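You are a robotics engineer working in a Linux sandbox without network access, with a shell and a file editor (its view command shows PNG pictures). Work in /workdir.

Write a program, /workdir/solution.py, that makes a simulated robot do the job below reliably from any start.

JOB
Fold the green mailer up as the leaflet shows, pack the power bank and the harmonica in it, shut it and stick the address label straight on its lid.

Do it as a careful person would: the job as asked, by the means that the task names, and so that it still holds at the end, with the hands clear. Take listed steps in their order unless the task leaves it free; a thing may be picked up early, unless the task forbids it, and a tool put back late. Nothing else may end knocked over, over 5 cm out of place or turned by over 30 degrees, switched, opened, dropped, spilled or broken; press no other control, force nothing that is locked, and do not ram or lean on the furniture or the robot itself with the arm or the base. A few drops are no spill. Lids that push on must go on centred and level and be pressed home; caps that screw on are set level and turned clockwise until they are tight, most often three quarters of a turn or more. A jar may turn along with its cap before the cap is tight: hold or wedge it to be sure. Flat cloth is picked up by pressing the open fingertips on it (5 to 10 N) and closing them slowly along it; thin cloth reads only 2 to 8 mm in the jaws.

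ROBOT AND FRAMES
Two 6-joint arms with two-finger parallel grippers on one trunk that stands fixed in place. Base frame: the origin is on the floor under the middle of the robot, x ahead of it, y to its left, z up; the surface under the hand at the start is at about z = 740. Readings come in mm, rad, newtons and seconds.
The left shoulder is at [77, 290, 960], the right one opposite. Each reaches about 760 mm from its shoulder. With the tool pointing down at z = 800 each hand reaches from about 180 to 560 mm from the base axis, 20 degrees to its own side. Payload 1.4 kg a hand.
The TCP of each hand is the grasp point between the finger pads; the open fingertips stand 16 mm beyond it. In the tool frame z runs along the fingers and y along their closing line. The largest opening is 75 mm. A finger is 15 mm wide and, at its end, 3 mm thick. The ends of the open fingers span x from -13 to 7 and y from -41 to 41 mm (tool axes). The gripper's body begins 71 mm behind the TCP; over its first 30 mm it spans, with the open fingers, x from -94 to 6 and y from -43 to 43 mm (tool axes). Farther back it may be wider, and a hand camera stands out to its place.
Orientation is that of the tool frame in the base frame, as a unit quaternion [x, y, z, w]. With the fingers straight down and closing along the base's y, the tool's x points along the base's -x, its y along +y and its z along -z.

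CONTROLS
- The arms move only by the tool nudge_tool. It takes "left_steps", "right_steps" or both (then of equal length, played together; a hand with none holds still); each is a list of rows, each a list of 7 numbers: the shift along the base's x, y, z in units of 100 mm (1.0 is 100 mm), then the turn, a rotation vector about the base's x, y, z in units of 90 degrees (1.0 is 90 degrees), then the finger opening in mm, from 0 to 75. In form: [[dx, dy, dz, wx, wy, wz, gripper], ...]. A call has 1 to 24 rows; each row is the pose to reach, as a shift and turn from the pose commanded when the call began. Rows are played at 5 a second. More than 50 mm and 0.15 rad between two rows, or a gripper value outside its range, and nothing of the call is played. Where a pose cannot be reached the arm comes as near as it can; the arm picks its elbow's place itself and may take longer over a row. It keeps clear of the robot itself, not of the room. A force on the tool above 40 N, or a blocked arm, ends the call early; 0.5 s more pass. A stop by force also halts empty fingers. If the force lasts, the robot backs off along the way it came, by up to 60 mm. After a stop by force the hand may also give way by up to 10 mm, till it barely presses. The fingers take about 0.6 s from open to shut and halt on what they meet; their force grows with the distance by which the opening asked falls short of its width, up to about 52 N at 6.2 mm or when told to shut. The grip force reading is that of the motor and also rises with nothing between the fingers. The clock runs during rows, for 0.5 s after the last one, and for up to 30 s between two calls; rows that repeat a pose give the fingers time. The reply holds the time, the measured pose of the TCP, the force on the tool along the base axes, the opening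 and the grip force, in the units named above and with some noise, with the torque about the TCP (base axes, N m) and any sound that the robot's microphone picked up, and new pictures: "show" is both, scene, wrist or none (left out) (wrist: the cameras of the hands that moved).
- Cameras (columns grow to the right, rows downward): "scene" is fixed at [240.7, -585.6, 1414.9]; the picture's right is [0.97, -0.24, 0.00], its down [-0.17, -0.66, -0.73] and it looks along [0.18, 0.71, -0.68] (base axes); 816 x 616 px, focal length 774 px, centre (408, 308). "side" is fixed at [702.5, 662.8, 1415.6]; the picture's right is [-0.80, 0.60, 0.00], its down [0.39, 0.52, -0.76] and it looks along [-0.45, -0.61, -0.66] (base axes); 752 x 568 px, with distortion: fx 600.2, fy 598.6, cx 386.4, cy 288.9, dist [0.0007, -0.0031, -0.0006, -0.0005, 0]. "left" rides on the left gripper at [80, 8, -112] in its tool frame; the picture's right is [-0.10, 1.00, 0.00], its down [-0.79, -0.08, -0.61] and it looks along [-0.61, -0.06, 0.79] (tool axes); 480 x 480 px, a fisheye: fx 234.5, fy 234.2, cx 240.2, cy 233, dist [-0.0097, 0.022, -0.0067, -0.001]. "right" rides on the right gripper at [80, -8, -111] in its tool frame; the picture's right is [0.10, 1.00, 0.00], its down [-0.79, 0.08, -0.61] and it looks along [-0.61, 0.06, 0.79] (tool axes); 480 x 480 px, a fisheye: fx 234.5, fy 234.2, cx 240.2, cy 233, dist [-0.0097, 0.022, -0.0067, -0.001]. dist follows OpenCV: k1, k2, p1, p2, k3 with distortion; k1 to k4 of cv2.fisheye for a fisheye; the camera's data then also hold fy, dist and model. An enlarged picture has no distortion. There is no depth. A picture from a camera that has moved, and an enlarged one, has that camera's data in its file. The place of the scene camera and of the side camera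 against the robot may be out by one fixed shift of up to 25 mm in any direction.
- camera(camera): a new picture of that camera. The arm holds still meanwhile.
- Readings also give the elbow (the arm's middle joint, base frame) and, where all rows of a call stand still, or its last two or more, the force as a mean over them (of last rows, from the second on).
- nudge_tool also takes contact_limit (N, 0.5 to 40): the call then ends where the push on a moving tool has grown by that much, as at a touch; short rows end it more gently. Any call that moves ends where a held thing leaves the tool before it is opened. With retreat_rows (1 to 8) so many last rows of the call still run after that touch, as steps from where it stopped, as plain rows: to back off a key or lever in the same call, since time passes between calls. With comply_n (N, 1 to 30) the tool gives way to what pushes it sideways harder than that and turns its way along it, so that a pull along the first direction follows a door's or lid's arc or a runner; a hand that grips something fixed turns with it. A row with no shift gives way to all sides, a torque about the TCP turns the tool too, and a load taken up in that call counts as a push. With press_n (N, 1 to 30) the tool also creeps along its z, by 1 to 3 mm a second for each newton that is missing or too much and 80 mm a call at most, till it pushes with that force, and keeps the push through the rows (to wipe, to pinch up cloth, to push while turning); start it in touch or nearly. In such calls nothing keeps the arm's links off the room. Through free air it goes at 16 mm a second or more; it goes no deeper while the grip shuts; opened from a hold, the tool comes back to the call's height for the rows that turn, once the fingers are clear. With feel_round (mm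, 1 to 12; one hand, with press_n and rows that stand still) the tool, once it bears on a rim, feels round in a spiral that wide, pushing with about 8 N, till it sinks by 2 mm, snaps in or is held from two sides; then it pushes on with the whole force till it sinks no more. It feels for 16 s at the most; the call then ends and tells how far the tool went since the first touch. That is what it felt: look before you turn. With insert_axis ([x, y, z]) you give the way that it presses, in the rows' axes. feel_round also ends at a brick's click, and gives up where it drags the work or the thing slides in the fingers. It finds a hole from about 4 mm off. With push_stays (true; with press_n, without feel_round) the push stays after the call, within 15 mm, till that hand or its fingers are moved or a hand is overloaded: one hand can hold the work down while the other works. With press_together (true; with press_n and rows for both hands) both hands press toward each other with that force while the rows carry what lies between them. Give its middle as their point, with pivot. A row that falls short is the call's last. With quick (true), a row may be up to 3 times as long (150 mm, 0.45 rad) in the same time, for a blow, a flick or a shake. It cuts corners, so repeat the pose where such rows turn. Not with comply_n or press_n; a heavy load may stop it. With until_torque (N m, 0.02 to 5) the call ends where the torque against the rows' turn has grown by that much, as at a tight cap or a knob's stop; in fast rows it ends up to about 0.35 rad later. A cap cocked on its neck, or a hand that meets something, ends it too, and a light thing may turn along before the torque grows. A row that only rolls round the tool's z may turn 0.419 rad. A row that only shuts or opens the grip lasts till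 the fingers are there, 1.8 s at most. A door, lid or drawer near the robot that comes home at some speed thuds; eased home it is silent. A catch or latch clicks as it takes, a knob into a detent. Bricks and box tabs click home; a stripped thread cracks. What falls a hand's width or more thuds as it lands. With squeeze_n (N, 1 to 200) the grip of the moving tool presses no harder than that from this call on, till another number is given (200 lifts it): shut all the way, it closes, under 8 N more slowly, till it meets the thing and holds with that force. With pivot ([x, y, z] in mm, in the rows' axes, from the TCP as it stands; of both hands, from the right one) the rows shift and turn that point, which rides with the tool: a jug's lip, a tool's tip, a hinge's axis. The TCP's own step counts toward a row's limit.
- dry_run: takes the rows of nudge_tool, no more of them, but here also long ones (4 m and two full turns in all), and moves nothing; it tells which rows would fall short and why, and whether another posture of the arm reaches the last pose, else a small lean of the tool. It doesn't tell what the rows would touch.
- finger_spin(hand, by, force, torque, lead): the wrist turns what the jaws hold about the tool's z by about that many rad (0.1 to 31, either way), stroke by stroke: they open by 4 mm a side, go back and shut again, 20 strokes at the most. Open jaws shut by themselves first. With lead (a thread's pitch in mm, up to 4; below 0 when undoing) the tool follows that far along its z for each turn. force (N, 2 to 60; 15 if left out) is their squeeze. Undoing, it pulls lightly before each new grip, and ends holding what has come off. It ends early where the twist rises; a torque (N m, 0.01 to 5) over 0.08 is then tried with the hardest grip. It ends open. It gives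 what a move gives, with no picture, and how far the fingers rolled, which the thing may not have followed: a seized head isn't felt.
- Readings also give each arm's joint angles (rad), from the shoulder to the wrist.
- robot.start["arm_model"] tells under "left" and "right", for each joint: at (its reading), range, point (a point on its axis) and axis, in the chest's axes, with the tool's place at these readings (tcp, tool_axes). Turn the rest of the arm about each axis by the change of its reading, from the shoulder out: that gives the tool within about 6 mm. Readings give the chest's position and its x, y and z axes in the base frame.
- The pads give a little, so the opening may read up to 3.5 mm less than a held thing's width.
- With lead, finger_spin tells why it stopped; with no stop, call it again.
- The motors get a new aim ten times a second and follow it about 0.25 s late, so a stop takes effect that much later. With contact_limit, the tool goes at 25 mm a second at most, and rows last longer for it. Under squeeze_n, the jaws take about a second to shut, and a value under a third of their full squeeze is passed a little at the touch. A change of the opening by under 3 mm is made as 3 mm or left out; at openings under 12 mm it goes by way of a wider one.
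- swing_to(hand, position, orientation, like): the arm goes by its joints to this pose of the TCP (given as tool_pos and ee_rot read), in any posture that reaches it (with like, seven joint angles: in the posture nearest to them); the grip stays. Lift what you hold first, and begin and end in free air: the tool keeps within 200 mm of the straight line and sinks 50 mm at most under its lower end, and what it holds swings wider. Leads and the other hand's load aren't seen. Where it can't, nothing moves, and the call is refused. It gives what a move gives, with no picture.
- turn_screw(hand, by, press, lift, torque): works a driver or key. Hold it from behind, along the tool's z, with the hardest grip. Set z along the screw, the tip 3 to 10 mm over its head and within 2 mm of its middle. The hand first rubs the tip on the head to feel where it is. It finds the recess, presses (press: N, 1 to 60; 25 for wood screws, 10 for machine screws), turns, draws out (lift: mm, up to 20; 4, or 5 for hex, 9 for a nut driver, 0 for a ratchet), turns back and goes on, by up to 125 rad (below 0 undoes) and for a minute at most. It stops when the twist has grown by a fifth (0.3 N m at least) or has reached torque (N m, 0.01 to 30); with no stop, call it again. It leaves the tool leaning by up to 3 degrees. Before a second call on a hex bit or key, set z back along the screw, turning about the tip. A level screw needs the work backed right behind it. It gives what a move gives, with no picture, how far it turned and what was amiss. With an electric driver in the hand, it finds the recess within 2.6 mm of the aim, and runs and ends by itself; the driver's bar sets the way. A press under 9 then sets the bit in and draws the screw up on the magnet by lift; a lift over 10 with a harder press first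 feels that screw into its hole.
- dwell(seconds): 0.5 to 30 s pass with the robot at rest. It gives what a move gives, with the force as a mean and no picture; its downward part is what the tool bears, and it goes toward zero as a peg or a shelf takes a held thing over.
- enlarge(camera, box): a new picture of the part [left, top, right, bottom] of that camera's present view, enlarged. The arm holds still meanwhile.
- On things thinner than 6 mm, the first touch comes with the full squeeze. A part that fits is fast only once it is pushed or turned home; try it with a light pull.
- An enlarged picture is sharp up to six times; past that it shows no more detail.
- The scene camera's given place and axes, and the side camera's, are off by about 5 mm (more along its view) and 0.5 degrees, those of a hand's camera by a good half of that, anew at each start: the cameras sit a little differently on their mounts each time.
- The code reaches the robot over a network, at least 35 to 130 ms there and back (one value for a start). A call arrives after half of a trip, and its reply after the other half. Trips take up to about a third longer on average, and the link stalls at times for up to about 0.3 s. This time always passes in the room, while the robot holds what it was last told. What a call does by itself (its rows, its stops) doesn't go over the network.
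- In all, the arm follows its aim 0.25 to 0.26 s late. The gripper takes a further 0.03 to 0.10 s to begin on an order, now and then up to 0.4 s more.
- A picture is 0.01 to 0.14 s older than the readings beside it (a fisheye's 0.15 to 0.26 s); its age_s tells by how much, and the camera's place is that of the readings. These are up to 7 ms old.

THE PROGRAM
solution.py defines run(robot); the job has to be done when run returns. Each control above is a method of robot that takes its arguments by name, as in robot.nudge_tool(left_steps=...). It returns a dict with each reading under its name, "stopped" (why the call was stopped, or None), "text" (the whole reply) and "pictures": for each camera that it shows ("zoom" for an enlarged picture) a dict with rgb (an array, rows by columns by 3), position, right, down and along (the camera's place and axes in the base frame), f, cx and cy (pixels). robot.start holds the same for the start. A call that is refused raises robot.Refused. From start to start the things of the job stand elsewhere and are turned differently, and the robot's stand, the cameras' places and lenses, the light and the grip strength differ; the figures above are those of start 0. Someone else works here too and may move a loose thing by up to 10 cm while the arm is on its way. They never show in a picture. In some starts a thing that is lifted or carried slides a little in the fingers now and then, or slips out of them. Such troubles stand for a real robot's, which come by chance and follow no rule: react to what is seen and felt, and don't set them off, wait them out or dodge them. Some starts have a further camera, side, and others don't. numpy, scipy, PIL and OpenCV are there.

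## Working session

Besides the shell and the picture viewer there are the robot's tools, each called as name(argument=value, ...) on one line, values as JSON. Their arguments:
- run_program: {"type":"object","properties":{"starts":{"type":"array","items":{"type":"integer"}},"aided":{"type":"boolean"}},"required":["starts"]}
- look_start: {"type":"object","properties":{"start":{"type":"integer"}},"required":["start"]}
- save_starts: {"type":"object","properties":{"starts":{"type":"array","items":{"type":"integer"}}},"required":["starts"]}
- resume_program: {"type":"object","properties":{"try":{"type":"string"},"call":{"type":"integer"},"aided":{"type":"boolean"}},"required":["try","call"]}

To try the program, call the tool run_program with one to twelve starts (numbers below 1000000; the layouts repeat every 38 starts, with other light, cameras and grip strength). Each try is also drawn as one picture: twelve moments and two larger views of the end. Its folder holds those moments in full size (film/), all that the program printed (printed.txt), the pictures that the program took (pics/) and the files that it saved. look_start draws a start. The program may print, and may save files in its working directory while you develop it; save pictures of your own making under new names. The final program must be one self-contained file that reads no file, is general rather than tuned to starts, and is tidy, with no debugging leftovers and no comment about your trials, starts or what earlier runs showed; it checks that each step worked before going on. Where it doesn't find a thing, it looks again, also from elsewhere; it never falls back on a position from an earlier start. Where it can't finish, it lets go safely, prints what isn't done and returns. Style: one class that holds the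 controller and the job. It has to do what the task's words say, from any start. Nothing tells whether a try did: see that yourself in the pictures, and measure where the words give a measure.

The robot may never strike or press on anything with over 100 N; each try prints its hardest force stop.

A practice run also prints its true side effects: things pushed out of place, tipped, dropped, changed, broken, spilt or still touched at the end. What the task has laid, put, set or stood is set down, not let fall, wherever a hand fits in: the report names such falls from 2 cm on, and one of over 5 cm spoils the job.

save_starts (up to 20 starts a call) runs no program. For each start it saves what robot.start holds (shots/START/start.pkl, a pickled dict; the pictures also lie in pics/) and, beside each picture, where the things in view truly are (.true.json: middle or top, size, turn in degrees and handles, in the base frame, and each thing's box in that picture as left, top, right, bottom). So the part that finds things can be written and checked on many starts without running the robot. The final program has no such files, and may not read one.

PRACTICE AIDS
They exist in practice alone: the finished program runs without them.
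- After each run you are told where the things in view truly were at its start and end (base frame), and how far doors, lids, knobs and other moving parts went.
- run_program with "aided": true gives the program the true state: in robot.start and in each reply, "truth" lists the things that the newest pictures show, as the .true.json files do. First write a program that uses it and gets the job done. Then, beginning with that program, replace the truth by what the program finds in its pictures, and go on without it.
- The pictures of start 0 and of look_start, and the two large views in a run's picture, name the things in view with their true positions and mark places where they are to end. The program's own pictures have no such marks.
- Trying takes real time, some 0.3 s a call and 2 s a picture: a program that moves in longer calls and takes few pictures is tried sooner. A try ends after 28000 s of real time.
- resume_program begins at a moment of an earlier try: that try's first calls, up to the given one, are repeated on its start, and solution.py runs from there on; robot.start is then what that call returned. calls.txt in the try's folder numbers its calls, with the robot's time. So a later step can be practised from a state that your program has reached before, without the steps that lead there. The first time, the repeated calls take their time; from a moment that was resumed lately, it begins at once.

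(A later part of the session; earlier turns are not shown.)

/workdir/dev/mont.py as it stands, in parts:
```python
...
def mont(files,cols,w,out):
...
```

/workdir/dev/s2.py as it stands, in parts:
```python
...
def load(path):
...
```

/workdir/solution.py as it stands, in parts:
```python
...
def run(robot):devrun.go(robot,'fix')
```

```bash
cd /workdir; sed -n 440,861p dev/core.py; cat dev/devrun.py
```

```text
    def learn_lag(self, hand):
        """Updates how far each joint rests behind its aim, from a move through free air."""
        for j in np.nonzero(abs(self.way[hand]) > 0.99)[0]:
            row = np.array([1, self.way[hand][j]])
            spread = self.lag_spread[hand][j] + np.diag([0.08, 0.04]) ** 2 * FRICTION[j] ** 2
            gain = spread @ row / (row @ spread @ row + (0.15 * FRICTION[j]) ** 2)
            surprise = self.aim[hand][j] - self.joints[hand][j] - row @ self.lag[hand][j]
            self.lag[hand][j] += gain * np.clip(surprise, -FRICTION[j], FRICTION[j])
            self.lag_spread[hand][j] = spread - np.outer(gain, row @ spread)

    def aims(self, hand, track):
        """The motors' aims and ways along a track of (fingertip pose, opening, push), with friction made up for."""
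        q, way, result = self.joints[hand], self.way[hand], []
        limits = self.model[hand]["range"]
        for pose, opening, push in track:
            new, miss = self.motors_for(hand, self.leaned_clear(hand, pose, opening), q)
            if miss > 10:
                raise Unfinished(f"the {hand} hand cannot reach {np.round(pose[:3, 3])}")
            way = np.clip(way + (new - q) / (0.1 * DEG), -1, 1)
            q = new
            aim = q + self.lag[hand][:, 0] + (self.lag[hand][:, 1] + self.state[ARM_AT[hand]][6:12] * DEG) * way
            if push is not None:
                tool, points, axes = self.chain(hand, q)
                aim = aim + np.cross(axes, apply(tool, TIP) - points) @ push / STIFFNESS
            result.append((np.clip(aim, limits[:, 0] + 0.01, limits[:, 1] - 0.01), way, opening))
        return result

    def play(self, tracks, free=True, rest=1, **options):
        """Plays tracks of equal length for one or both hands."""
        hands = list(tracks)
        planned = {hand: self.aims(hand, tracks[hand]) for hand in hands}
        rows = self.spaced([dict(zip(hands, row)) for row in zip(*planned.values())])
        rows += rows[-1:] * rest
        for first in range(0, len(rows), 24):
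            if not self.send(rows[first:first + 24], options):
                return False
        for hand in hands:
            self.goal[hand] = tracks[hand][-1][0]
            if free:
                self.learn_lag(hand)
        return True

    def spaced(self, rows, longest=42):
        """The rows, with more put in wherever a step would be too long."""
        result, last = [], dict(self.aim)
        for row in rows:
            parts = 1
            for hand in row:
                a, b = self.chain(hand, last[hand])[0], self.chain(hand, row[hand][0])[0]
                parts = max(parts, np.linalg.norm(b[:3, 3] - a[:3, 3]) / longest,
                            np.linalg.norm(turn_of(b[:3, :3] @ a[:3, :3].T)) / 0.13)
            for share in np.linspace(0, 1, int(np.ceil(parts)) + 1)[1:]:
                result.append({hand: (last[hand] + share * (row[hand][0] - last[hand]), *row[hand][1:]) for hand in row})
            last = {hand: row[hand][0] for hand in row}
        return result

    def send(self, rows, options):
        steps = {}
        for hand in rows[0]:
            start, steps[f"{hand}_steps"] = self.command[hand], []
            for row in rows:
                pose = self.chain(hand, row[hand][0])[0]
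                step = np.r_[(pose[:3, 3] - start[:3, 3]) / 100, turn_of(pose[:3, :3] @ start[:3, :3].T) / (np.pi / 2)]
                steps[f"{hand}_steps"].append([*map(float, step), float(row[hand][2])])
        reply = self.call("nudge_tool", **steps, **options)
        for hand in rows[0]:
            self.aim[hand], self.way[hand], self.grip[hand] = rows[-1][hand]
            self.command[hand] = self.chain(hand, self.aim[hand])[0]
        short = [hand for hand in HANDS if reply["stopped"] or f"{hand} hand out of reach" in reply["text"]]
        if short:
            self.trace("NOTE", None, [line[:130] for line in reply["text"].split("\n") if "row" in line])
        meant = {hand: (self.aim[hand], self.way[hand], self.grip[hand]) for hand in HANDS}
        for hand in short:
            self.command[hand], self.aim[hand] = self.read_tool(hand), self.joints[hand]
        if "left the tool" in (reply["stopped"] or ""):
            done = min(int(re.search(r"row (\d+)", reply["stopped"])[1]), len(rows) - 1)
            rest = self.spaced([{**meant, **row} for row in rows[done:]], 12)
            return all(self.send(rest[first:first + 24], options) for first in range(0, len(rest), 24))
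        for hand in short:
            self.goal[hand] = self.tip(hand)
        if reply["stopped"]:
            raise Unfinished("a hand met something")
        return not short

    def track(self, hand, poses, step, opening=None, push=None):
        """Even steps from the hand's last goal through the given poses."""
        opening = self.grip[hand] if opening is None else opening
        result, last = [], self.goal[hand]
        for pose in poses:
            count = max(np.linalg.norm(pose[:3, 3] - last[:3, 3]) / step,
                        np.linalg.norm(turn_of(pose[:3, :3] @ last[:3, :3].T)) / min(0.12, step / 100), 1)
            result += [(blend(last, pose, s), opening, push) for s in np.linspace(0, 1, int(np.ceil(count)) + 1)[1:]]
            last = pose
        return result

    def move(self, hand, *poses, step=25.0, opening=None, push=None, free=True, rest=1, **options):
        return self.play({hand: self.track(hand, poses, step, opening, push)}, free and push is None, rest, **options)

    def settle(self, hand, within=1.0):
        """Corrects what is left of the way to the goal."""
        for _ in range(3):
            if np.linalg.norm(self.tip(hand)[:3, 3] - self.goal[hand][:3, 3]) < within:
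                break
            self.move(hand, self.goal[hand])

    def swing(self, hand, tip):
        """Goes to a pose in free air by the joints, which also makes the commanded pose known."""
        q, _ = self.motors_for(hand, tip, self.joints[hand])
        pose = self.chain(hand, q)[0]
        before = self.joints[hand]
        self.call("swing_to", hand=hand, position=pose[:3, 3].tolist(), like=np.insert(q, 2, 0).tolist(),
                  orientation=Rotation.from_matrix(pose[:3, :3]).as_quat().tolist())
        self.command[hand], self.aim[hand], self.goal[hand] = pose, q, tip
        self.way[hand] = np.clip((self.joints[hand] - before) / (0.1 * DEG), -1, 1)

    # ---- pictures

    def view_of(self, hand, picture):
        rgb = picture["rgb"].astype(np.float32)
        axes = Rotation.from_matrix(np.stack([picture["right"], picture["down"], picture["along"]], 1)).as_matrix()
        soft = cv2.GaussianBlur(rgb, (0, 0), 0.7)
        red, green, blue = cv2.split(soft)
        card, light = (green - red > 0.2 * (green + red + 10)) & (green > 0.95 * blue), soft.mean(2)
        face = np.clip((green - red - 0.12 * (green + red)) / 5, -1, 1) * (green > 0.9 * blue - 2)
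        face = np.where((light < 60) & (red < 1.15 * green + 2), np.maximum(face, 0), face)
        view = dict(hand=hand, grip=self.grip[hand], lens={k: v for k, v in picture.items() if k != "rgb"}, rgb=picture["rgb"],
                    read=frame(picture["position"], axes), joints=self.joints[hand], way=self.way[hand],
                    green=green - TUNE["red"] * red, light=light, card=np.float32(card), face=face,
                    warmth=np.log((red + 4) / (blue + 4)), tint=np.log((green + 4) / np.sqrt((red + 4) * (blue + 4))))
        own, other = hand_balls(round(self.grip[hand])), self.arm_balls(OTHER[hand], self.joints[OTHER[hand]], self.grip[OTHER[hand]])
        own, masked = own[own[:, 0] < 10], np.zeros(card.shape, np.uint8)
        for to_camera, balls in ((inverse(view["read"]) @ self.read_tool(hand) @ frame(TIP), own),
                                 (inverse(self.camera_pose(view, self.state)), other)):
            local = apply(to_camera, balls[:, :3])
            for pixel, size in zip(project(picture, local), (balls[:, 3] + 6) / np.linalg.norm(local, axis=1) * picture["f"]):
                cv2.circle(masked, (int(pixel[0]), int(pixel[1])), int(size), 1, -1)
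        return dict(view, masked=masked > 0)

    def look(self, hand):
        return self.view_of(hand, self.robot.camera(camera=hand)["pictures"][hand])

    def camera_pose(self, view, state):
        c = state[ARM_AT[view["hand"]]]
        fix = self.correction(view["hand"], view["joints"], view["way"], state)
        return fix @ view["read"] @ frame(c[22:25], turn(c[25:] * DEG))

    def camera_slopes(self, view, state):
        """How the camera shifts and turns (world axes) with each of its arm's errors."""
        hand, camera = view["hand"], self.camera_pose(view, state)
        _, points, axes = self.chain(hand, view["joints"] + self.joint_errors(hand, view["joints"], view["way"], state))
        place = camera[:3, 3]
        joints = np.vstack([np.cross(axes, place - apply(self.foot(hand, state), points)).T, axes.T]) * DEG
        foot = np.block([[np.eye(3), -skew(place - points[0]) * DEG], [np.zeros((3, 3)), np.eye(3) * DEG]])
        mount = np.kron(np.diag([1, DEG]), camera[:3, :3])
        return np.hstack([joints, -joints * view["way"], joints[:, 1:5] * self.weight_torques(hand, view["joints"]),
                          foot, mount])

    # ---- the mailer's model

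    def box(self, state=None):
        """The mailer's frame: under the middle of its base, x to its right side, y toward its lid."""
        return placed((self.state if state is None else state)[BOX_AT])

    def fold(self, name):
        return self.state[FOLD_AT[name]]

    def panel_frames(self, state):
        frames = {"base": self.box(state) @ frame(UP * CARD / 2)}
        for name, (parent, point, axis, _, _) in PANELS.items():
            if parent:
                frames[name] = frames[parent] @ hinge(point, axis * state[FOLD_AT[name]] * DEG)
        return frames

    def edge_points(self, frames, eye):
        """Points on the rims of the faces that the eye sees: place, outward direction, edge direction, panel."""
        result = []
        for k, name in enumerate(NAMES):
            t, outline = frames[name], PANELS[name][3]
            face = np.sign(apply(inverse(t), eye)[2]) * CARD / 2
            for a, b in zip(outline, np.roll(outline, -1, 0)):
                length = np.linalg.norm(b - a)
                count, along = int((length - 3) / 5), (b - a) / length
                for s in 2 + (length - 4) * (np.arange(count) + 0.5) / max(count, 1):
                    result.append(np.r_[apply(t, [*(a + s * along), face]), t[:3, :2] @ [along[1], -along[0]],
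                                        t[:3, :2] @ along, k])
        result = np.array(result)
        return result[:, :3], result[:, 3:6], result[:, 6:9], result[:, 9].astype(int)

    def find_edges(self, view, camera, frames, reach):
        """Seeks the mailer's edges within reach (pixels) of where they are expected."""
        def hits(pixels):
            return cast(frames, NAMES, eye, np.float32(camera[:3, :3] @ rays_through(view["lens"], pixels).T))

        eye, back = camera[:3, 3], inverse(camera)
        points, outward, along, owners = self.edge_points(frames, eye)
        pixel = project(view["lens"], apply(back, points))
        tangent = unit(project(view["lens"], apply(back, points + along)) - pixel)
        normal = np.stack([tangent[:, 1], -tangent[:, 0]], 1)
        normal *= np.sign(((project(view["lens"], apply(back, points + outward)) - pixel) * normal).sum(1))[:, None]
        offsets = np.arange(-reach - 1, reach + 1.01, 0.5)
        profile = sample(view["green"], pixel[:, None] + offsets[:, None] * normal[:, None])
        drop = np.nan_to_num(profile[:, :-2] - profile[:, 2:])
        best = np.argmax(drop[:, 1:-1] * (1 - 0.3 * abs(offsets[2:-2]) / reach), 1) + 1
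        a, b, c = (drop[np.arange(len(points)), best + k] for k in (-1, 0, 1))
        offset = offsets[best + 1] + 0.5 * np.clip(0.5 * (a - c) / np.minimum(a - 2 * b + c, -1e-6), -1, 1) + TUNE["bias"]
        found = pixel + offset[:, None] * normal
        good = (b > TUNE["drop"]) & (b >= np.maximum(a, c)) & (sample(view["face"], found - 2.5 * normal) > 0.05)
        good &= sample(np.float32(view["masked"]), found + 3 * normal) * (sample(view["light"], found + 3 * normal) < 70) == 0
        (within, _), (next_to, edge), (beyond, _) = (hits(pixel + step * normal) for step in (-0.2, 0.9, 3))
        good &= within * (np.linalg.norm(points - eye, axis=1) - 2) < 1
        good &= edge | (next_to == 0) & (beyond == 0)
        return points[good], owners[good], found[good], normal[good]

    def point_slopes(self, frames, points, owners):
        """How points of the panels move with the mailer's place and folds."""
        slopes = np.zeros((len(points), 3, STATES))
        slopes[:, 0, 56] = slopes[:, 1, 57] = 1
        slopes[:, :, 58] = np.cross(UP, points - frames["base"][:3, 3]) * DEG
        for k in np.unique(owners):
            name, mine = NAMES[k], owners == k
            while name != "base":
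                parent, point, axis, _, _ = PANELS[name]
                t = frames[name]
                slopes[mine, :, FOLD_AT[name]] = np.cross(t[:3, :3] @ axis, points[mine] - apply(t, point)) * DEG
                name = parent
        return slopes

    def absorb(self, view, reaches=(8, 5, 3, 2.5, 2.5), guess=None):
        """Fits the estimate of the arm and the mailer to a picture. Returns the number of edge points that fit."""
        prior = np.r_[self.state, np.zeros(6)]
        information = np.zeros((STATES + 6, STATES + 6))
        information[:STATES, :STATES] = np.linalg.inv(self.spread)
        information[STATES:, STATES:] = np.diag(1 / np.array([0.5, 0.5, 0.5, 0.1 * DEG, 0.1 * DEG, 0.1 * DEG]) ** 2)
        x = np.r_[self.state if guess is None else guess, np.zeros(6)]

        def camera_at(x):
            camera = self.camera_pose(view, x)
            return frame(camera[:3, 3] + x[-6:-3], turn(x[-3:]) @ camera[:3, :3])

        for reach in reaches:
            frames = self.panel_frames(x)
            points, owners, found, normal = self.find_edges(view, camera_at(x), frames, reach)
            if len(points) < 8:
                return 0
            flat = np.array([apply(inverse(frames[NAMES[k]]), p) for p, k in zip(points, owners)])
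            for _ in range(3):
                frames, camera = self.panel_frames(x), camera_at(x)
                stack = np.array([frames[name] for name in NAMES])[owners]
                points = np.einsum("nij,nj->ni", stack[:, :3, :3], flat) + stack[:, :3, 3]
                misses = [((project(view["lens"], apply(inverse(camera), points + d)) - found) * normal).sum(1)
                          for d in np.vstack([np.zeros(3), np.eye(3) * 0.1])]
                miss, pull = misses[0], (np.array(misses[1:]) - misses[0]).T / 0.1
                by_camera = -np.hstack([pull, np.cross(points - camera[:3, 3], pull)])
< truncated lines 255-273 >
..."], np.c_[columns[chosen], rows[chosen]]).T
        weight = np.where(edge > 0.15, 1, 4)[chosen]
        return camera[:3, 3], np.float32(rays), weight * (face * (1 - edge))[chosen], weight * TUNE["tan"] * edge[chosen]

    def agreement(self, lines, state, names=NAMES, behind=(None, None, None)):
        """How well the mailer in a state agrees with the sight lines of some views."""
        frames, total = self.panel_frames(state), 0.0
        for (eye, rays, face, edge), rest in zip(lines, behind):
            nearest, cut = cast(frames, names, eye, rays, rest)
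            total += face @ ((nearest > 0) & ~cut) + edge @ cut
        return total

    def climb(self, lines, state, steps):
        """Shifts and turns the mailer while that agrees better with the sight lines."""
        best = self.agreement(lines, state)
        moves = np.zeros((6, STATES))
        moves[:, BOX_AT] = np.vstack([np.eye(3), -np.eye(3)]) * [1, 1, 0.4]
        for step in steps:
            while True:
                scores = [self.agreement(lines, state + step * move) for move in moves]
                if max(scores) < best + 3:
                    break
                best, state = max(scores), state + step * moves[np.argmax(scores)]
        return state

    def turn_folds(self, lines, state, expected, trusts):
        """Sets one fold after another to the angle that agrees best with the sight lines and with what is expected."""
        state = state.copy()
        for name, trust in trusts.items():
            k, moving, frames = FOLD_AT[name], branch(name), self.panel_frames(state)
            behind = [cast(frames, [other for other in NAMES if other not in moving], *line[:2]) for line in lines]

            def worth(angle):
                trial = np.r_[state[:k], angle, state[k + 1:]]
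                return self.agreement(lines, trial, moving, behind) - trust * np.log(1 + ((angle - expected[k]) / 5) ** 2)

            angle = max([state[k], *np.arange(-50 if "ear" in name else -8, 116, 6.0)], key=worth)
            state[k] = max(angle + np.array([0, -3, -1.5, 1.5, 3]), key=worth)
        return state

    def fit_mailer(self, views, before):
        """Fits the mailer's place and folds to some views, and tells what share of the green in them that explains."""
        lines, expected = [self.sight_lines(view) for view in views], self.state.copy()
        sides = {"front", "back", "lid", "tuck", *(view["hand"] for view in views)}
        trusts = {name: TUNE["prior"] if abs(expected[k] - before[k]) > 2 else TUNE["still"] for name, k in FOLD_AT.items() if name.split()[0] in sides}
        folds = [FOLD_AT[name] for name in trusts]
        choices = np.repeat([expected, self.climb(lines, expected, (24, 6))], 6, 0)
        choices[:, folds] += np.outer(np.tile(np.linspace(0, 1, 6), 2), (before - expected)[folds])
        state = max(choices, key=lambda choice: self.agreement(lines, choice) - 0.5 * abs(choice - expected).sum())
        for _ in range(3):
            last, state = state, self.turn_folds(lines, self.climb(lines, state, (6, 2)), expected, trusts)
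            if abs(state - last).max() < 7:
                break
        spread = np.full(STATES, 0.001)
        spread[BOX_AT], spread[folds] = (3, 3, 1), 3
        self.state, self.spread = state, np.diag(spread ** 2)
        self.counts = [self.absorb(view, (3, 2.5, 2.5)) for view in views]
        return self.agreement(lines, self.state) / sum(np.maximum(line[2], 0).sum() + 500 for line in lines)

    def from_above(self, view, image, height=TABLE):
        """An image of the view, as it lies on the map's grid at a height."""
        local = apply(inverse(self.camera_pose(view, self.state)), np.dstack([GRID, np.full(GRID.shape[:2], height)]))
        seen = local[..., 2] > np.cos(WIDEST) * np.linalg.norm(local, axis=-1)
        return np.where(seen, sample(np.float32(image), project(view["lens"], local)), np.nan)

    def evidence(self, views, kind, height):
        """How much the views agree, for each cell at a height, that it has a kind of colour (from -1 to 1)."""
        total, weight = 0, 0.1
        for view in views:
            votes = self.from_above(view, np.where(view["masked"], np.nan, 2 * self.colour(view, kind) - 1), height)
            eye = self.camera_pose(view, self.state)[:3, 3]
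            steep = np.isfinite(votes) / (1 + ((GRID - eye[:2]) ** 2).sum(2) / (eye[2] - height) ** 2)
            total, weight = total + steep * np.nan_to_num(votes), weight + steep
        return total / weight

    def learn_table(self, views):
        """Takes the table's colour, as one camera shows it, from a ring round the flat blank."""
        gap = distance_from(drawn([laid(outline, self.state[BOX_AT]) for outline in BLANK]))
        colours = np.array([[self.from_above(view, view[key])[(gap > 8) & (gap < 50)] for view in views]
                            for key in ("warmth", "tint", "light")]).reshape(3, -1)
        return np.median(colours[:, colours[2] > 62], 1)

    def colour(self, view, kind):
        """How far each pixel has a kind of colour, from 0 to 1."""
        def within(values, low, high, blur):
            return np.clip(np.minimum(values - low, high - values) / blur + 0.5, 0, 1)

        warmth, tint, light = self.table_colour[view["hand"]]
        warmth, light = view["warmth"] - warmth, view["light"] / light
        tint = view["tint"] - tint - 0.15 * np.maximum(warmth, -0.45)
        return {"table": lambda: within(warmth, -0.26, 0.6, 0.08) * within(tint, -0.08, 0.08, 0.03) * within(light, 0.42, 9, 0.15),
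                "edge": lambda: cv2.dilate(within(np.hypot(*np.gradient(np.log(light + 0.1))), 0.085, 9, 0.06), disc(3)),
                "steel": lambda: within(warmth, -1.0, -0.32, 0.1) * (1 - view["card"]),
                "blue": lambda: within(warmth, -9, -0.85, 0.3) * (1 - view["card"]) * within(light, 0.4, 9, 0.1),
                "white": lambda: within(warmth, -0.9, -0.25, 0.1) * within(light, 0.6, 9, 0.5) * (1 - view["card"]),
                "dark": lambda: within(light, -9, 0.55, 0.15) * (1 - view["card"])}[kind]()

    def match_blank(self, view):
        """Where the flat blank fits a picture best, and the share of it that is seen there."""
        evidence = np.nan_to_num(self.from_above(view, np.where(view["card"] > 0, 1, -1.0 * (view["light"] > 60))))
        return best_place([(evidence, BLANK, [])], range(-180, 180, 4))

    def outline(self, name, margin=0.0):
        a, b = np.add(THINGS[name][:2], margin)
        return rectangle(-a, a, -b, b)

    def match_thing(self, name, views, allowed):
        """Where a thing fits some pictures best, and how well."""
        inner, outer, top = self.outline(name, -2), self.outline(name, 4), THINGS[name][3]
        if name == "label":
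            layers = [(self.evidence(views, "white", top), [inner], []),
                      (self.evidence(views, "dark", top), [rectangle(-54, 54, 0, 90)], [outer])]
            return best_place(layers, range(-180, 180, 5), allowed)
        evidence = self.evidence(views, "blue" if name == "power bank" else "steel", top)
        ends = [laid(rectangle(-8, 8, -14, 14), (side * (THINGS[name][0] + 22), 0, 0)) for side in (-1, 1)]
        layers = [(evidence, [inner], []), (-evidence, [self.outline(name, 28)], [self.outline(name, 12)]), (-evidence, ends, [])]
        if name == "harmonica":
            layers.append((self.evidence(views, "edge", top), [self.outline(name, 3)], [self.outline(name, -5)]))
        return best_place(layers, range(0, 180, 6), allowed)

    def fit_thing(self, name, view, place):
        """Fits a thing's outline to a picture. Returns its place, or None if it is not there."""
        a, b, foot, top = THINGS[name]
        back, (warmth, _, light) = inverse(self.camera_pose(view, self.state)), self.table_colour[view["hand"]]
        pale, light = warmth - view["warmth"], np.log(view["light"] / light + 0.1)
        image = {"power bank": np.clip(pale, 0, 1.2), "harmonica": 2 * np.clip(pale, -0.1, 0.6) + 2 * np.clip(light, 0.2, 1),
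                 "label": np.clip(np.exp(light), 0, 1.5) + 2 * np.clip(pale, 0, 0.4)}[name]
        image = np.where(view["masked"] & (view["light"] < 80), np.nan, image)
        ways = np.repeat([(1, 0), (-1, 0), (0, 1), (0, -1)], 2, 0)
        across = abs(ways[:, ::-1]) * [a - 5, b - 5] * np.tile([-1, 1], 4)[:, None]
        middles = ways * [a, b] + across / 2
        slopes = np.c_[ways, (middles[:, 0] * ways[:, 1] - middles[:, 1] * ways[:, 0]) * DEG]
        for reach in (12, 7, 5):
            offsets = np.arange(-reach - 1.5, reach + 1.6, 0.5)
            flat = (ways * [a, b])[:, None, None] + across[:, None, None] * np.linspace(0, 1, 8)[:, None, None] + ways[:, None, None] * offsets[:, None]
            facing = ((apply(inverse(back @ placed(place)), np.zeros(3))[:2] - middles) * ways).sum(1) > 0
            heights = np.where(facing & (name == "power bank"), foot, top)[:, None, None, None] + 0 * flat[..., :1]
            profiles = sample(image, project(view["lens"], apply(back @ placed(place, 0), np.concatenate([flat, heights], -1))))
            seen = np.isfinite(profiles).all(2, keepdims=True)
            profile = np.where(seen, profiles, 0).sum(1) / np.maximum(seen.sum(1), 1)
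            drops = profile[:, :-6] - profile[:, 6:]
            good = drops.max(1) > 0.15
            weights = np.maximum(drops - 0.8 * drops.max(1, keepdims=True), 1e-9)
            found = weights @ offsets[3:-3] / weights.sum(1)
            if good.sum() < 6:
                return None
            step = np.linalg.lstsq(slopes[good], found[good], rcond=None)[0]
            place = np.r_[laid(step[:2], place), place[2] + step[2]]
        self.trace(name, None, drops.max(1).min(), found - slopes @ step)
        return place if abs(found - slopes @ step)[good].max() < 4.5 else None
import pickle,traceback,os
import job
from job import *
from devtools import *
KEEP=('hand','grip','lens','rgb','read','joints','way')
def slim(v):return {k:v[k] for k in KEEP}
def brief(f):return str({k.replace('right ','R').replace('left ','L'):round(v) for k,v in f.items() if abs(v)>1.4 and not(abs(v-90)<5.5 and k not in('lid','tuck') and 'wing' not in k)}).replace("'","").replace(' ','')
def true_box(reply):
    T=truth(reply);b=T.get('green mailer');A=[]
    for t in T.values():
        if 'pivot' in t:
            k=list(folds({'truth':[t]}))[0]
            if PANELS[k][0]=='base':A.append((PANELS[k][1][:2],t['pivot'][:2]))
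    if b:A.append(([0,0],b['centre'][:2]))
    if len(A)<2:return np.r_[b['centre'][:2],b['yaw']] if b else None
    a=np.array([x for x,_ in A],float);c=np.array([x for _,x in A],float);am,cm=a.mean(0),c.mean(0);a-=am;c-=cm
    y=np.degrees(np.arctan2((a[:,0]*c[:,1]-a[:,1]*c[:,0]).sum(),(a*c).sum()))
    if b:y=b['yaw']+np.clip(wrapped(y-b['yaw']),-.5,.5);return np.r_[b['centre'][:2],y]
    return np.r_[cm-laid(am,[0,0,y]),y]
class D(Job):
    mode='sync';stop=None;looks=[]
    def log(s,*a):
        with open('log.txt','a') as f:print(*a,file=f)
    def trace(s,tag,hand,*a):
        if not isinstance(s.robot,Counter):return
        a=[x if isinstance(x,(str,list,tuple)) else np.round(x,2 if np.ndim(x)==0 else 1) for x in a]
        if tag=='STEP':
            s.step=a[0];s.save()
            if s.stop and s.stop in a[0]:raise SystemExit
        if hand is None:return s.log(f'#{s.robot.n} t{s.reply["t"]:.0f}',tag,*a)
        f=brief(folds(s.reply));b=truth(s.reply).get('green mailer')
        if b:
            d=apply(inverse(s.box()),b['centre']);d=(round(d[0]),round(d[1]),round(wrapped(b['yaw']-s.state[58])),round(b['tilt']))
            if max(map(abs,d))>1:f+=f' box{d}'
        s.log(f'#{s.robot.n}' if tag else '   ',tag,*a,'err',s.local(hand)-s.local(hand,s.goal[hand][:3,3]),f)
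    def save(s):
        d={k:v for k,v in s.__dict__.items() if k!='robot' and not callable(v)};d['views']=[{'hand':v['hand']} for v in s.views]
        pickle.dump((s.robot.n,d),open(f'ck_{s.robot.n}.pkl','wb'))
    def look(s,hand):
        v=Job.look(s,hand);s.reply=dict(s.reply,truth=s.robot.last.get('truth',[]));os.makedirs('v',exist_ok=True);s.looks=s.looks[-1:]+[s.reply['truth']]
        pickle.dump(dict(slim(v),state=s.state,seen=s.seen,spread=s.spread,holder=s.holder,places=s.places,colour=getattr(s,'table_colour',0),other=(s.joints[OTHER[hand]],s.grip[OTHER[hand]]),truth=s.reply['truth'],step=getattr(s,'step','')),open(f'v/{s.robot.n}.pkl','wb'));return v
    def find_blank(s,view):
        b=true_box(s.reply)
        if s.mode in('sync','fix') and not s.views and b is not None:
            share,place=s.match_blank(view);s.state[BOX_AT]=b;s.spread[BOX_AT,BOX_AT]=np.diag([.1,.1,.01]);s.views.append(view)
            g=s.state.copy();g[BOX_AT]=[*place[:2],b[2]+wrapped(place[2]-b[2])];return s.absorb(view,(14,10,7,5,3,2.5,2.5),g)>40
        r=Job.find_blank(s,view)
        s.log('  blank',r,*([] if b is None else ['err',np.r_[(s.state[BOX_AT]-b)[:2],wrapped(s.state[58]-b[2])]]));return r
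    def sight(s,hand,name):
        r=Job.sight(s,hand,name);t=truth(s.reply).get(name.replace('label','address label'));p=s.places[name]
        s.log('  sight',name,r and round(r,1),t and np.r_[p[:2]-t['centre'][:2],wrapped(2*(p[2]-t['yaw']))/2]);return r
    def see(s):
        if s.mode!='sync':
            s.looks=[];old=s.state[BOX_AT].copy();Job.see(s);f={};b=None
            for t in s.looks:f.update(folds({'truth':t}));c=true_box({'truth':t});b=b if c is None else c
            e=None if b is None else np.r_[(s.state[BOX_AT]-b)[:2],wrapped(s.state[58]-b[2])]
            mine={k:s.fold(k) for k in FOLD_AT};bad={k:v for k,v in f.items() if abs(s.fold(k)-v)>5 and not(s.holder[0] and k.startswith(s.holder[0]))}
            s.log(f'#{s.robot.n} see',s.state[BOX_AT],'moved',s.state[BOX_AT]-old,brief(mine),f'{s.share:.2f}',s.counts,'ERR',e,'TRUE'+str({k:round(v) for k,v in bad.items()}) if bad else '')
            if s.mode=='fix':
                for k,v in bad.items():
                    if abs(s.fold(k)-v)>15 and k.split()[-1] not in('top','inner'):s.state[FOLD_AT[k]]=s.seen[FOLD_AT[k]]=v;s.log('FIXED',k)
            return
        f={};b=None
        for h in HANDS:
            if h!=s.holder[0]:
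                s.look(h);f.update(folds(s.reply));c=true_box(s.reply);b=b if c is None else c
        old=s.state[BOX_AT].copy()
        for k,v in f.items():s.state[FOLD_AT[k]]=v
        if b is not None:s.state[BOX_AT]=[*b[:2],old[2]+wrapped(b[2]-old[2])]
        s.log(f'#{s.robot.n} see',s.state[BOX_AT],'moved',s.state[BOX_AT]-old,brief(f))
def go(robot,mode='sync',stop=None,ck=None,then=None):
    if ck:J=restore(D,robot,ck)
    else:J=D(robot);J.prepare();dev(J)
    J.mode,J.stop=mode,stop
    try:
        if then:then(J)
        else:J.run()
    except SystemExit:print('stopped at',stop)
    except Exception:J.log(traceback.format_exc());print(traceback.format_exc()[-300:])
    J.save();J.log('END',J.robot.n,J.reply['t'])
```

```bash
cd /workdir; head -30 runs/064_start40/log.txt | cut -c1-220; echo ------; head -42 runs/064_start53/log.txt | cut -c1-200; cat dev/v1.py | head -40
```

```text
  blank True err [ 0.0 -0.0  0.0]
  blank False err [ 0.0 -0.0  0.1]
  blank False err [ 0.0 -0.0  0.0]
  blank True err [ 0.0 -0.0  0.0]
  blank True err [0.0 0.0 0.0]
  blank False err [0.0 0.0 0.1]
  blank False err [0.0 0.0 0.1]
#22 t46 leaflet 0.82 [684.0 208.0 -86.0]
#22 t46 label 0.8 [ 348.0 -428.0 -115.0]
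#22 t46 power bank 0.82 [516.0 180.0  66.0]
#22 t46 harmonica 0.41 [320.0 252.0 162.0]
#22 t46 plan left [400.0   0.0 -90.0] [345.0   0.0 -90.0] [395.0   0.0 -90.0] [395.0  10.0 -90.0] [390.0   0.0 -90.0] [np.float64(0.0), np.float64(0.1181640625), np.float64(0.0009765625), np.float64(0.012170712991941269)
#22 t46 route (0, 0) 35.11 0 0.78
#24 t58 power bank 0.89 [0.1 0.1 0.1 0.1 0.2 0.1 0.2 0.1]
  sight power bank 2.8 [ 1.3 -0.2 -0.4]
#26 t60 power bank 1.01 [0.2 0.2 0.2 0.3 0.2 0.2 0.2 0.2]
  sight power bank 0.8 [ 0.6  0.1 -0.4]
#29 gripped 45.4 err [ 0.3 -2.2 -5.2] {}
#29 t65 aside power bank [452.0 432.0  90.0]
#29 t65 TROUBLE the left hand cannot reach [500.0 246.0 790.0]
#32 laid 45.4 err [-0.2  0.0  4.6] {}
  blank True err [0.0 0.0 0.0]
  blank True err [0.0 0.0 0.0]
  blank False err [0.0 0.0 0.1]
  blank False err [0.0 0.0 0.1]
  blank True err [0.0 0.0 0.0]
  blank True err [ 0.0  0.0 -0.1]
  blank False err [0.0 0.0 0.1]
  blank False err [0.0 0.0 0.0]
#65 t133 leaflet 0.81 [684.0 204.0 -84.0]
------
  blank True err [0.0 0.0 0.0]
  blank False err [0.0 0.0 0.1]
  blank True err [0.0 0.0 0.1]
  blank True err [0.0 0.0 0.0]
  blank True err [-0.0  0.0 -0.0]
  blank False err [-0.0  0.0  0.1]
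  blank False err [-0.0  0.0  0.2]
#22 t45 leaflet 0.59 [ 772.0  372.0 -102.0]
#22 t45 label 0.74 [ 444.0 -328.0  -75.0]
#22 t45 power bank 0.73 [608.0 260.0  66.0]
#22 t45 harmonica 0.5 [188.0 324.0 126.0]
#22 t45 plan left [400.0  60.0 -90.0] [345.0  20.0 -90.0] [395.0  20.0 -90.0] [395.0 110.0 -93.0] [390.0  40.0 -90.0] [np.float64(0.438451391433719), np.float64(0.21372196033779117), np.float64(0.0965
#22 t45 route (0, 0) -5.09 0 0.06
#22 t45 draw in power bank 45
#30 t68 power bank 1.04 [ 0.1  0.1  0.2  0.1 -1.0 -1.0 -1.0 -1.0]
  sight power bank 5.4 [ 2.5 -0.6 -0.4]
#32 t73 power bank 0.89 [ 0.3  0.0  0.2  0.2  0.0 -0.1 -0.0 -0.0]
  sight power bank 4.3 [-0.5  2.6 -0.6]
#35 t77 power bank 1.02 [0.2 0.0 0.1 0.1 0.1 0.0 0.0 0.1]
  sight power bank 2.0 [ 1.2  3.7 -0.3]
#38 gripped 45.2 err [-1.8  3.7  5.5] {}
#38 t82 aside power bank [452.0 480.0 135.0]
#41 laid 45.2 err [0.8 2.6 0.3] {}
#44 t93 power bank 0.73 [-0.9 -0.7 -0.8 -0.8 -0.3 -0.4 -0.3 -0.4]
  sight power bank 1.7 [-2.3  2.1  0.2]
#46 t99 NOTE ["left hand out of reach, approached as far as the arm can: row 11 (row 11: the arm would meet the robot's body; short by 4.0 mm and"]
#47 t99 harmonica 0.35 [180.0 276.0 108.0]
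  sight harmonica None [-262.0  -22.0  -65.0]
#48 t101 NOTE ["left hand out of reach, approached as far as the arm can: row 1 (row 1: the arm would meet the robot's body; short by 3.0 mm and 0"]
#50 t104 harmonica 0.48 [236.0 196.0  66.0]
#52 t108 harmonica 0.45 [200.0 120.0  60.0]
  sight harmonica None [-250.0 -226.0   49.0]
#55 t113 harmonica 0.47 [232.0 192.0  66.0]
#57 t118 harmonica 0.45 [200.0 116.0  60.0]
#57 t118 harmonica 0.05 [-1.9  3.3 -2.1  3.5  4.3  5.7  4.2  0.0]
  sight harmonica 86.4 [-252.5 -232.5   43.9]
#60 t121 harmonica 0.33 [188.0  88.0  90.0]
  sight harmonica None [-252.5 -232.5   43.9]
#63 t126 harmonica 0.46 [232.0 200.0  78.0]
#65 t131 harmonica 0.41 [188.0 148.0 114.0]
  sight harmonica None [-262.0 -198.0  -77.0]
#68 t136 harmonica 0.47 [228.0  -4.0 174.0]
import sys,glob,re,time,core
from job import *
from devtools import *
from devrun import true_box,brief
def sees(run):
    """[(n,[look dicts])]"""
    out=[];L=open(run+'/log.txt').read().split('\n')
    for l in L:
        m=re.match(r'#(\d+) see',l)
        if not m:continue
        n=int(m[1]);d=pickle.load(open(f'{run}/v/{n}.pkl','rb'));ds=[d]
        if d['holder'][0] is None:ds.insert(0,pickle.load(open(f'{run}/v/{n-1}.pkl','rb')))
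        out.append((n,ds))
    return out
def job_of(run):
    class Rb: start=None;Refused=Exception
    return restore(Job,Rb,sorted(glob.glob(run+'/ck_*.pkl'))[0])
def view(J,d):
    h=d['hand'];J.joints[h]=d['joints'];J.way[h]=d['way'];J.grip[h]=d['grip'];J.joints[OTHER[h]],J.grip[OTHER[h]]=d['other']
    J.read_tool=lambda h:J.chain(h,d['joints'])[0]
    return J.view_of(h,dict(d['lens'],rgb=d['rgb']))
def draw(J,v,state=None,zoom=2):
    cam=J.camera_pose(v,J.state);px=np.indices((480,480))[::-1].reshape(2,-1).T
    im=(255*(v['rgb'][:,:,::-1]/255.)**0.6).astype(np.uint8);im[v['masked']]//=2
    im=cv2.resize(im,None,fx=zoom,fy=zoom,interpolation=cv2.INTER_CUBIC)
    fr=J.panel_frames(J.state if state is None else state);P,_,_,o=J.edge_points(fr,cam[:3,3]);d=P-cam[:3,3]
    n,_=cast(fr,NAMES,cam[:3,3],np.float32(unit(d).T));vis=n*(np.linalg.norm(d,axis=1)-3)<1
    u=(project(v['lens'],apply(inverse(cam),P))+.5)*zoom
    for p in u[vis]:cv2.circle(im,(int(p[0]),int(p[1])),1,(0,0,255),-1)
    if 'edges' in v:
        for p in (v['edges'][0]+.5)*zoom:cv2.circle(im,(int(p[0]),int(p[1])),1,(255,255,0),-1)
    c=np.clip(((u.min(0)+u.max(0))/2).astype(int),140*zoom,340*zoom)
    return im[c[1]-140*zoom:c[1]+140*zoom,c[0]-140*zoom:c[0]+140*zoom]
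def test(run,only=None,chain=True):
    J=job_of(run);S=sees(run);before=S[0][1][0]['state'].copy();ims=[];E=[];last=None
    for n,ds in S:
        st=ds[0]['state'].copy();f={}
        for d in ds:f.update(folds(d))
        b=true_box(ds[-1]);b=true_box(ds[0]) if b is None else b
        after=st.copy()
```

```bash
cd /workdir; cat dev/mont.py; cat view/lay.txt | cut -c1-200 | head -40; ls shots/15 shots/15/pics; ls runs/064_start53/v | sort -n | head -20
```

```text
import sys,cv2,numpy as np
def mont(files,cols,w,out):
    ims=[]
    for f in files:
        im=cv2.imread(f) if isinstance(f,str) else f
        h=int(round(im.shape[0]*w/im.shape[1]))
        im=cv2.resize(im,(w,h),interpolation=cv2.INTER_AREA if w<im.shape[1] else cv2.INTER_CUBIC)
        if isinstance(f,str): cv2.putText(im,'/'.join(f.split('/')[-3::2]),(3,14),0,0.45,(0,255,255),1)
        ims.append(im)
    H=max(i.shape[0] for i in ims)
    rows=(len(ims)+cols-1)//cols
    M=np.zeros((rows*H,cols*w,3),np.uint8)
    for k,i in enumerate(ims):
        M[(k//cols)*H:(k//cols)*H+i.shape[0],(k%cols)*w:(k%cols+1)*w]=i
    cv2.imwrite(out,M)
if __name__=='__main__':
    mont(sys.argv[4:],int(sys.argv[2]),int(sys.argv[3]),sys.argv[1])
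0  317  -29  -80 |  453  216  151 |  330  402   77 |  443 -248 -102 |
1  374 -183  -19 |  509  200  -66 |  418  299   -7 |  491 -417  -82 |
2  309   52 -125 |  516  180   64 |  320  253  163 |  345 -424 -111 |
3  421   21  124 |  459  352   20 |  339  275  139 |  539 -350  -64 |
4  478 -136  128 |  363  276  -97 |  554  236  -10 |  610 -425  -59 |
5  372 -148  -95 |  551  241   45 |  429  348  102 |  440 -437  -59 |
6  305   -2  -74 |  417  313 -159 |  224  297 -160 |  389 -367 -118 |
7  406  -75  -60 |  430  203 -146 |  361  353  174 |  461 -427 -117 |
8  328  -42  -52 |  510  333  -79 |  301  286 -139 |  567 -286  -95 |
9  386 -197 -123 |  598  241   38 |  328   82 -168 |  475 -526  -71 |
10  313   17 -108 |  501  257   74 |  327  340 -142 |  415 -309  -53 |
11  289   79  -92 |  545  347  168 |  271  397   82 |  417 -278  -69 |
12  398  -62 -106 |  519  297   15 |  402  256    0 |  498 -347  -93 |
13  254  -54 -103 |  398  293  -87 |  229  221 -140 |  366 -397  -73 |
14  436   17    4 |  453  368  160 |  259  386 -149 |  553 -331  -99 |
15  395   23  -85 |  608  258   67 |  450  346   11 |  439 -323  -72 |
16  316   17 -111 |  451  346 -127 |  301  292    7 |  550 -247  -59 |
17  410   15 -107 |  380  327   -2 |  496  319  -50 |  563 -273  -89 |
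18  287 -328   53 |  445   79 -107 |  309   44 -133 |  none |
19  410    7 -126 |  397  281   18 |  605  251 -163 |  656 -240 -111 |
20  432   22  -67 |  460  340  -17 |  291  290  119 |  391 -357  -71 |
21  437 -100  -67 |  540  217  142 |  415  219   67 |  627 -462 -102 |
22  433  -18  -85 |  643  251  -94 |  398  368  136 |  523 -353  -76 |
23  476  -82   -3 |  409  312   -5 |  462  234   19 |  406 -373  -94 |
24  278   89  -83 |  395  451 -150 |  267  461 -173 |  511 -294 -115 |
25  450 -162  -63 |  611  157 -101 |  475  153  178 |  631 -493  -63 |
26  397   31  -85 |  577  229 -164 |  337  299   42 |  488 -223 -106 |
27  439  155  -99 |  366  435  151 |  598  333  128 |  623 -291  -71 |
28  442  -14  -89 |  601  233  -97 |  452  264 -114 |  607 -338 -122 |
29  404   -6  -78 |  446  327  -57 |  325  286 -133 |  359 -351  -85 |
30  457 -163 -139 |  616  155  137 |  435  134  149 |  470 -540  -63 |
31  265 -140  -74 |  283  203  -51 |  385  143 -121 |  286 -507  -55 |
32  565    0   84 |  497  369  -79 |  306  356 -141 |  541 -286  -98 |
33  351 -100   44 |  304  258  159 |  543  142   65 |  524 -374  -64 |
34  541  -68   50 |  645  212 -121 |  435  262   82 |  477 -400 -110 |
35  412  -83 -125 |  342  285  167 |  500  279   84 |  494 -435  -77 |
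36  451  -82  -69 |  585  243 -139 |  491  238   94 |  612 -290  -61 |
37  288   16  -55 |  372  354  135 |  275  236  169 |  517 -400 -107 |
shots/15:
pics
start.pkl

shots/15/pics:
000_left.json
000_left.png
000_left.true.json
000_right.json
000_right.png
000_right.true.json
000_scene.json
000_scene.png
000_scene.true.json
000_side.json
000_side.png
000_side.true.json
4.pkl
6.pkl
9.pkl
11.pkl
14.pkl
16.pkl
19.pkl
21.pkl
30.pkl
32.pkl
35.pkl
44.pkl
47.pkl
50.pkl
52.pkl
55.pkl
57.pkl
60.pkl
63.pkl
65.pkl
```

```bash
cd /workdir; export OMP_NUM_THREADS=1; cat > dev/pv.py <<'E'
import sys,pickle,cv2,numpy as np
from mont import mont
def pics(run,ns):
    out=[]
    for n in ns:
        d=pickle.load(open(f'/workdir/runs/{run}/v/{n}.pkl','rb'));im=np.ascontiguousarray(d['rgb'][:,:,::-1]);cv2.putText(im,f'{run[-7:]}:{n}',(3,20),0,.7,(0,255,255),2);out.append(im)
    return out
if __name__=='__main__':
    ims=[]
    for a in sys.argv[3:]:
        r,ns=a.split(':');ims+=pics(r,ns.split(','))
    mont(ims,int(sys.argv[1]),int(sys.argv[2]),'/workdir/view/a.png')
E
cd dev; python pv.py 4 330 064_start53:4,6,9,11 064_start60:4,6,9,11 064_start63:14,16,19,21
```

```text
(no output)
```

View /workdir/view/a.png

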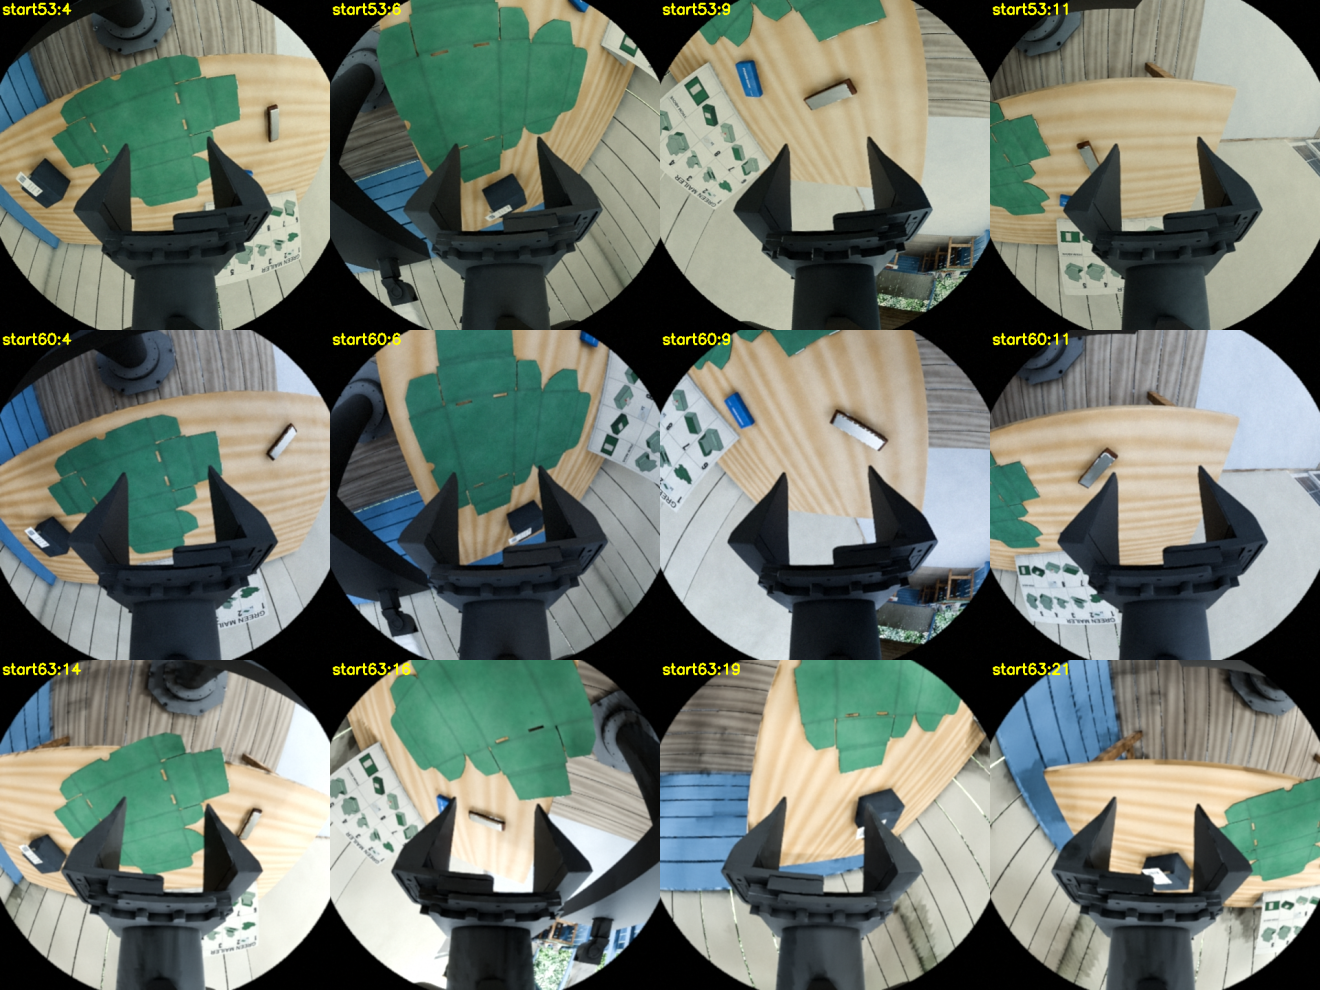

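```bash
cd /workdir; cat dev/s7.py; sed -n 1,40p dev/s1.py; cat dev/devtools.py | head -70; ls -d runs/06[1-4]* | tr '\n' ' '
```

```text
from s2 import *
import time
for s in (0,4,13,18,24,31,32,33):
    J=load(f'/workdir/runs/062_start{s}/ck_survey.pkl');J.places={};sc=[];J.trace=lambda t,h,v,*a:sc.append(round(float(v),2));J.search=lambda n:print('SEARCH',n)
    t0=time.time();J.chart();T=things(s);T['label']=T.get('address label',dict(centre=[65,-614],yaw=-162))
    print(s,sc,J.leaflet,round(time.time()-t0))
    for n,p in J.places.items():
        t=np.r_[T[n]['centre'][:2],T[n]['yaw']];e=lambda p:np.r_[(p-t)[:2],(p[2]-t[2]+90)%180-90 if n!='label' else wrapped(p[2]-t[2])]
        print('   ',n[:3],e(p),end='')
    print()
from core import *
from devtools import *
import json,time
def things(s):
    T={}
    for f in glob.glob(f'/workdir/shots/{s}/pics/*.true.json'):
        for t in json.load(open(f))['things']:T[t['name']]=t
    return T
if __name__=='__main__':
  for s in range(38):
    class Rb: start=pickle.load(open(f'/workdir/shots/{s}/start.pkl','rb'))
    J=MailerJob(Rb);b=things(s)['green mailer'];t=np.r_[b['centre'][:2],b['yaw']];o=[]
    t0=time.time()
    for h in HANDS:
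        sc,p=J.match_blank(J.view_of(h,Rb.start['pictures'][h]));o+=[round(float(sc),2),p-t]
    print(s,*o,round(time.time()-t0,1),Rb.start['left_tool_pos'],Rb.start['right_tool_pos'])
import pickle,numpy as np,os,glob
np.set_printoptions(suppress=True,linewidth=200,precision=1,floatmode='fixed')
def truth(reply): return {t['name']:t for t in reply.get('truth',[])}
class Counter:
    def __init__(s,robot,n=0): s._r=robot;s.n=n;s.Refused=robot.Refused;s.start=robot.start;s.last=robot.start
    def __getattr__(s,name):
        f=getattr(s._r,name)
        def g(**k):
            r=f(**k);s.n+=1;s.last=r;return r
        return g
def dev(J,n=0): J.robot=Counter(J.robot,n)
def checkpoint(J,name):
    d={k:v for k,v in J.__dict__.items() if k!='robot' and not callable(v)}
    pickle.dump((J.robot.n,d),open(f'ck_{name}.pkl','wb'));print('checkpoint',name,'call',J.robot.n)
def restore(cls,robot,path):
    n,d=pickle.load(open(path,'rb'));J=cls.__new__(cls);J.__dict__.update(d);J.robot=Counter(robot,n);return J
SHORT={'front wall':'front','back wall':'back','tuck flap':'tuck'}
def folds(reply):
    out={}
    for t in reply.get('truth',[]):
        if 'now' in t:
            n=t['name'][13:];n=SHORT.get(n,n).replace(' wall top',' top').replace(' wall','').replace('lid wing','wing');out[n]=t['now']
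    T={t['name'][13:]:t for t in reply.get('truth',[])}
    yaw=YAW[0]=T['']['yaw'] if '' in T and T[''].get('tilt',0)<3 else YAW[0]
    ey=np.array([-np.sin(np.radians(yaw)),np.cos(np.radians(yaw)),0])
    def ang(n,sy):
        for side,sg in(('left',1),('right',-1)):
            t=T.get(side+' '+n)
            if t:
                a=np.array(t['axis'])*sg;v=np.degrees(np.arctan2(a[2]*sy,a@ey));return v+360 if v<-90 else v
    for n,k,sy in(('back ear','back',1),('front ear','front',-1)):
        if k not in out and ang(n,sy) is not None:out[k]=float(round(ang(n,sy),1))
    if 'lid' not in out and 'back' in out and ang('lid wing',1) is not None:out['lid']=float(round(ang('lid wing',1)-out['back'],1))
    return out
YAW=[-90]
def show(J,tag=''):
    r=J.robot.last;T=truth(r);b=T.get('green mailer',{})
    print(tag,f"#{J.robot.n}",b.get('centre'),b.get('yaw'),b.get('tilt'),{k.replace('right ','R').replace('left ','L'):v for k,v in folds(r).items() if abs(v)>0.5 and not(abs(v-90)<5.5 and k not in('lid','tuck') and 'wing' not in k)})
def snap(J,cam='side',size=330,at=(0,20,30)):
    from core import project,apply
    c=J.fixed[cam];P=apply(J.box(),at)-c['position']
    loc=np.array([P@c['right'],P@c['down'],P@c['along']]);u=project({k:v for k,v in c.items() if k!='model'},loc);w=size/2*c['f']/loc[2]
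    H,W=c['shape']
    b=[int(max(0,u[0]-w*1.32)),int(max(0,u[1]-w)),int(min(W,u[0]+w*1.32)),int(min(H,u[1]+w))]
    return J.robot.enlarge(camera=cam,box=b)
def fixed(J,start):
    st=pickle.load(open(f'/workdir/shots/{start}/start.pkl','rb'))
    J.fixed={k:{**{a:b for a,b in p.items() if a!='rgb'},'shape':p['rgb'].shape[:2]} for k,p in st['pictures'].items()}
def where(J,h):
    from core import inverse
    t=inverse(J.box())@J.tip(h);g=inverse(J.box())@J.goal[h]
    return f"{h[0]} tip {t[:3,3]} goal {g[:3,3]} F {J.box()[:3,:3].T@np.array(J.reply[h+'_contact_force'])}"
def handsnap(J,h,point,size=50):
    from core import project,apply,inverse
    if h not in J.mount:
        v=J.look(h);J.mount[h]=(inverse(J.read_tool(h))@v['read'],v['lens'])
    m,lens=J.mount[h]
    cam=J.camera_pose(dict(hand=h,joints=J.joints[h],way=J.way[h],read=J.read_tool(h)@m),J.state)
    loc=apply(inverse(cam),point);u=project(lens,loc);w=size/2*lens['f']/np.linalg.norm(loc)
    return J.robot.enlarge(camera=h,box=[int(max(0,u[0]-w)),int(max(0,u[1]-w)),int(min(480,u[0]+w)),int(min(480,u[1]+w))])
def F3(J,names):
    f=folds(J.reply);return ' '.join(f"{f.get(n,np.nan):.1f}" for n in names)
def devjob(path):
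    import job
    class D(job.Job):
        def trace(s,tag,hand,*a):
            f={k.replace('right ','R').replace('left ','L'):round(v) for k,v in folds(s.reply).items() if abs(v)>0.9 and not(abs(v-90)<5.5 and k not in('lid','tuck') and 'wing' not in k)}
            b=truth(s.reply).get('green mailer')
            if b:
                d=job.apply(job.inverse(s.box()),b['centre']);d=(round(d[0]),round(d[1]),round(b['yaw']-s.state[58]),round(b['tilt']))
runs/061_start29 runs/062_start0 runs/062_start13 runs/062_start18 runs/062_start24 runs/062_start31 runs/062_start32 runs/062_start33 runs/062_start4 runs/063_start0 runs/063_start13 runs/063_start2 runs/063_start22 runs/063_start26 runs/063_start31 runs/063_start33 runs/063_start37 runs/063_start4 runs/063_start9 runs/064_start40 runs/064_start45 runs/064_start47 runs/064_start51 runs/064_start53 runs/064_start60 runs/064_start63 runs/064_start64 runs/064_start69 runs/064_start72 
```

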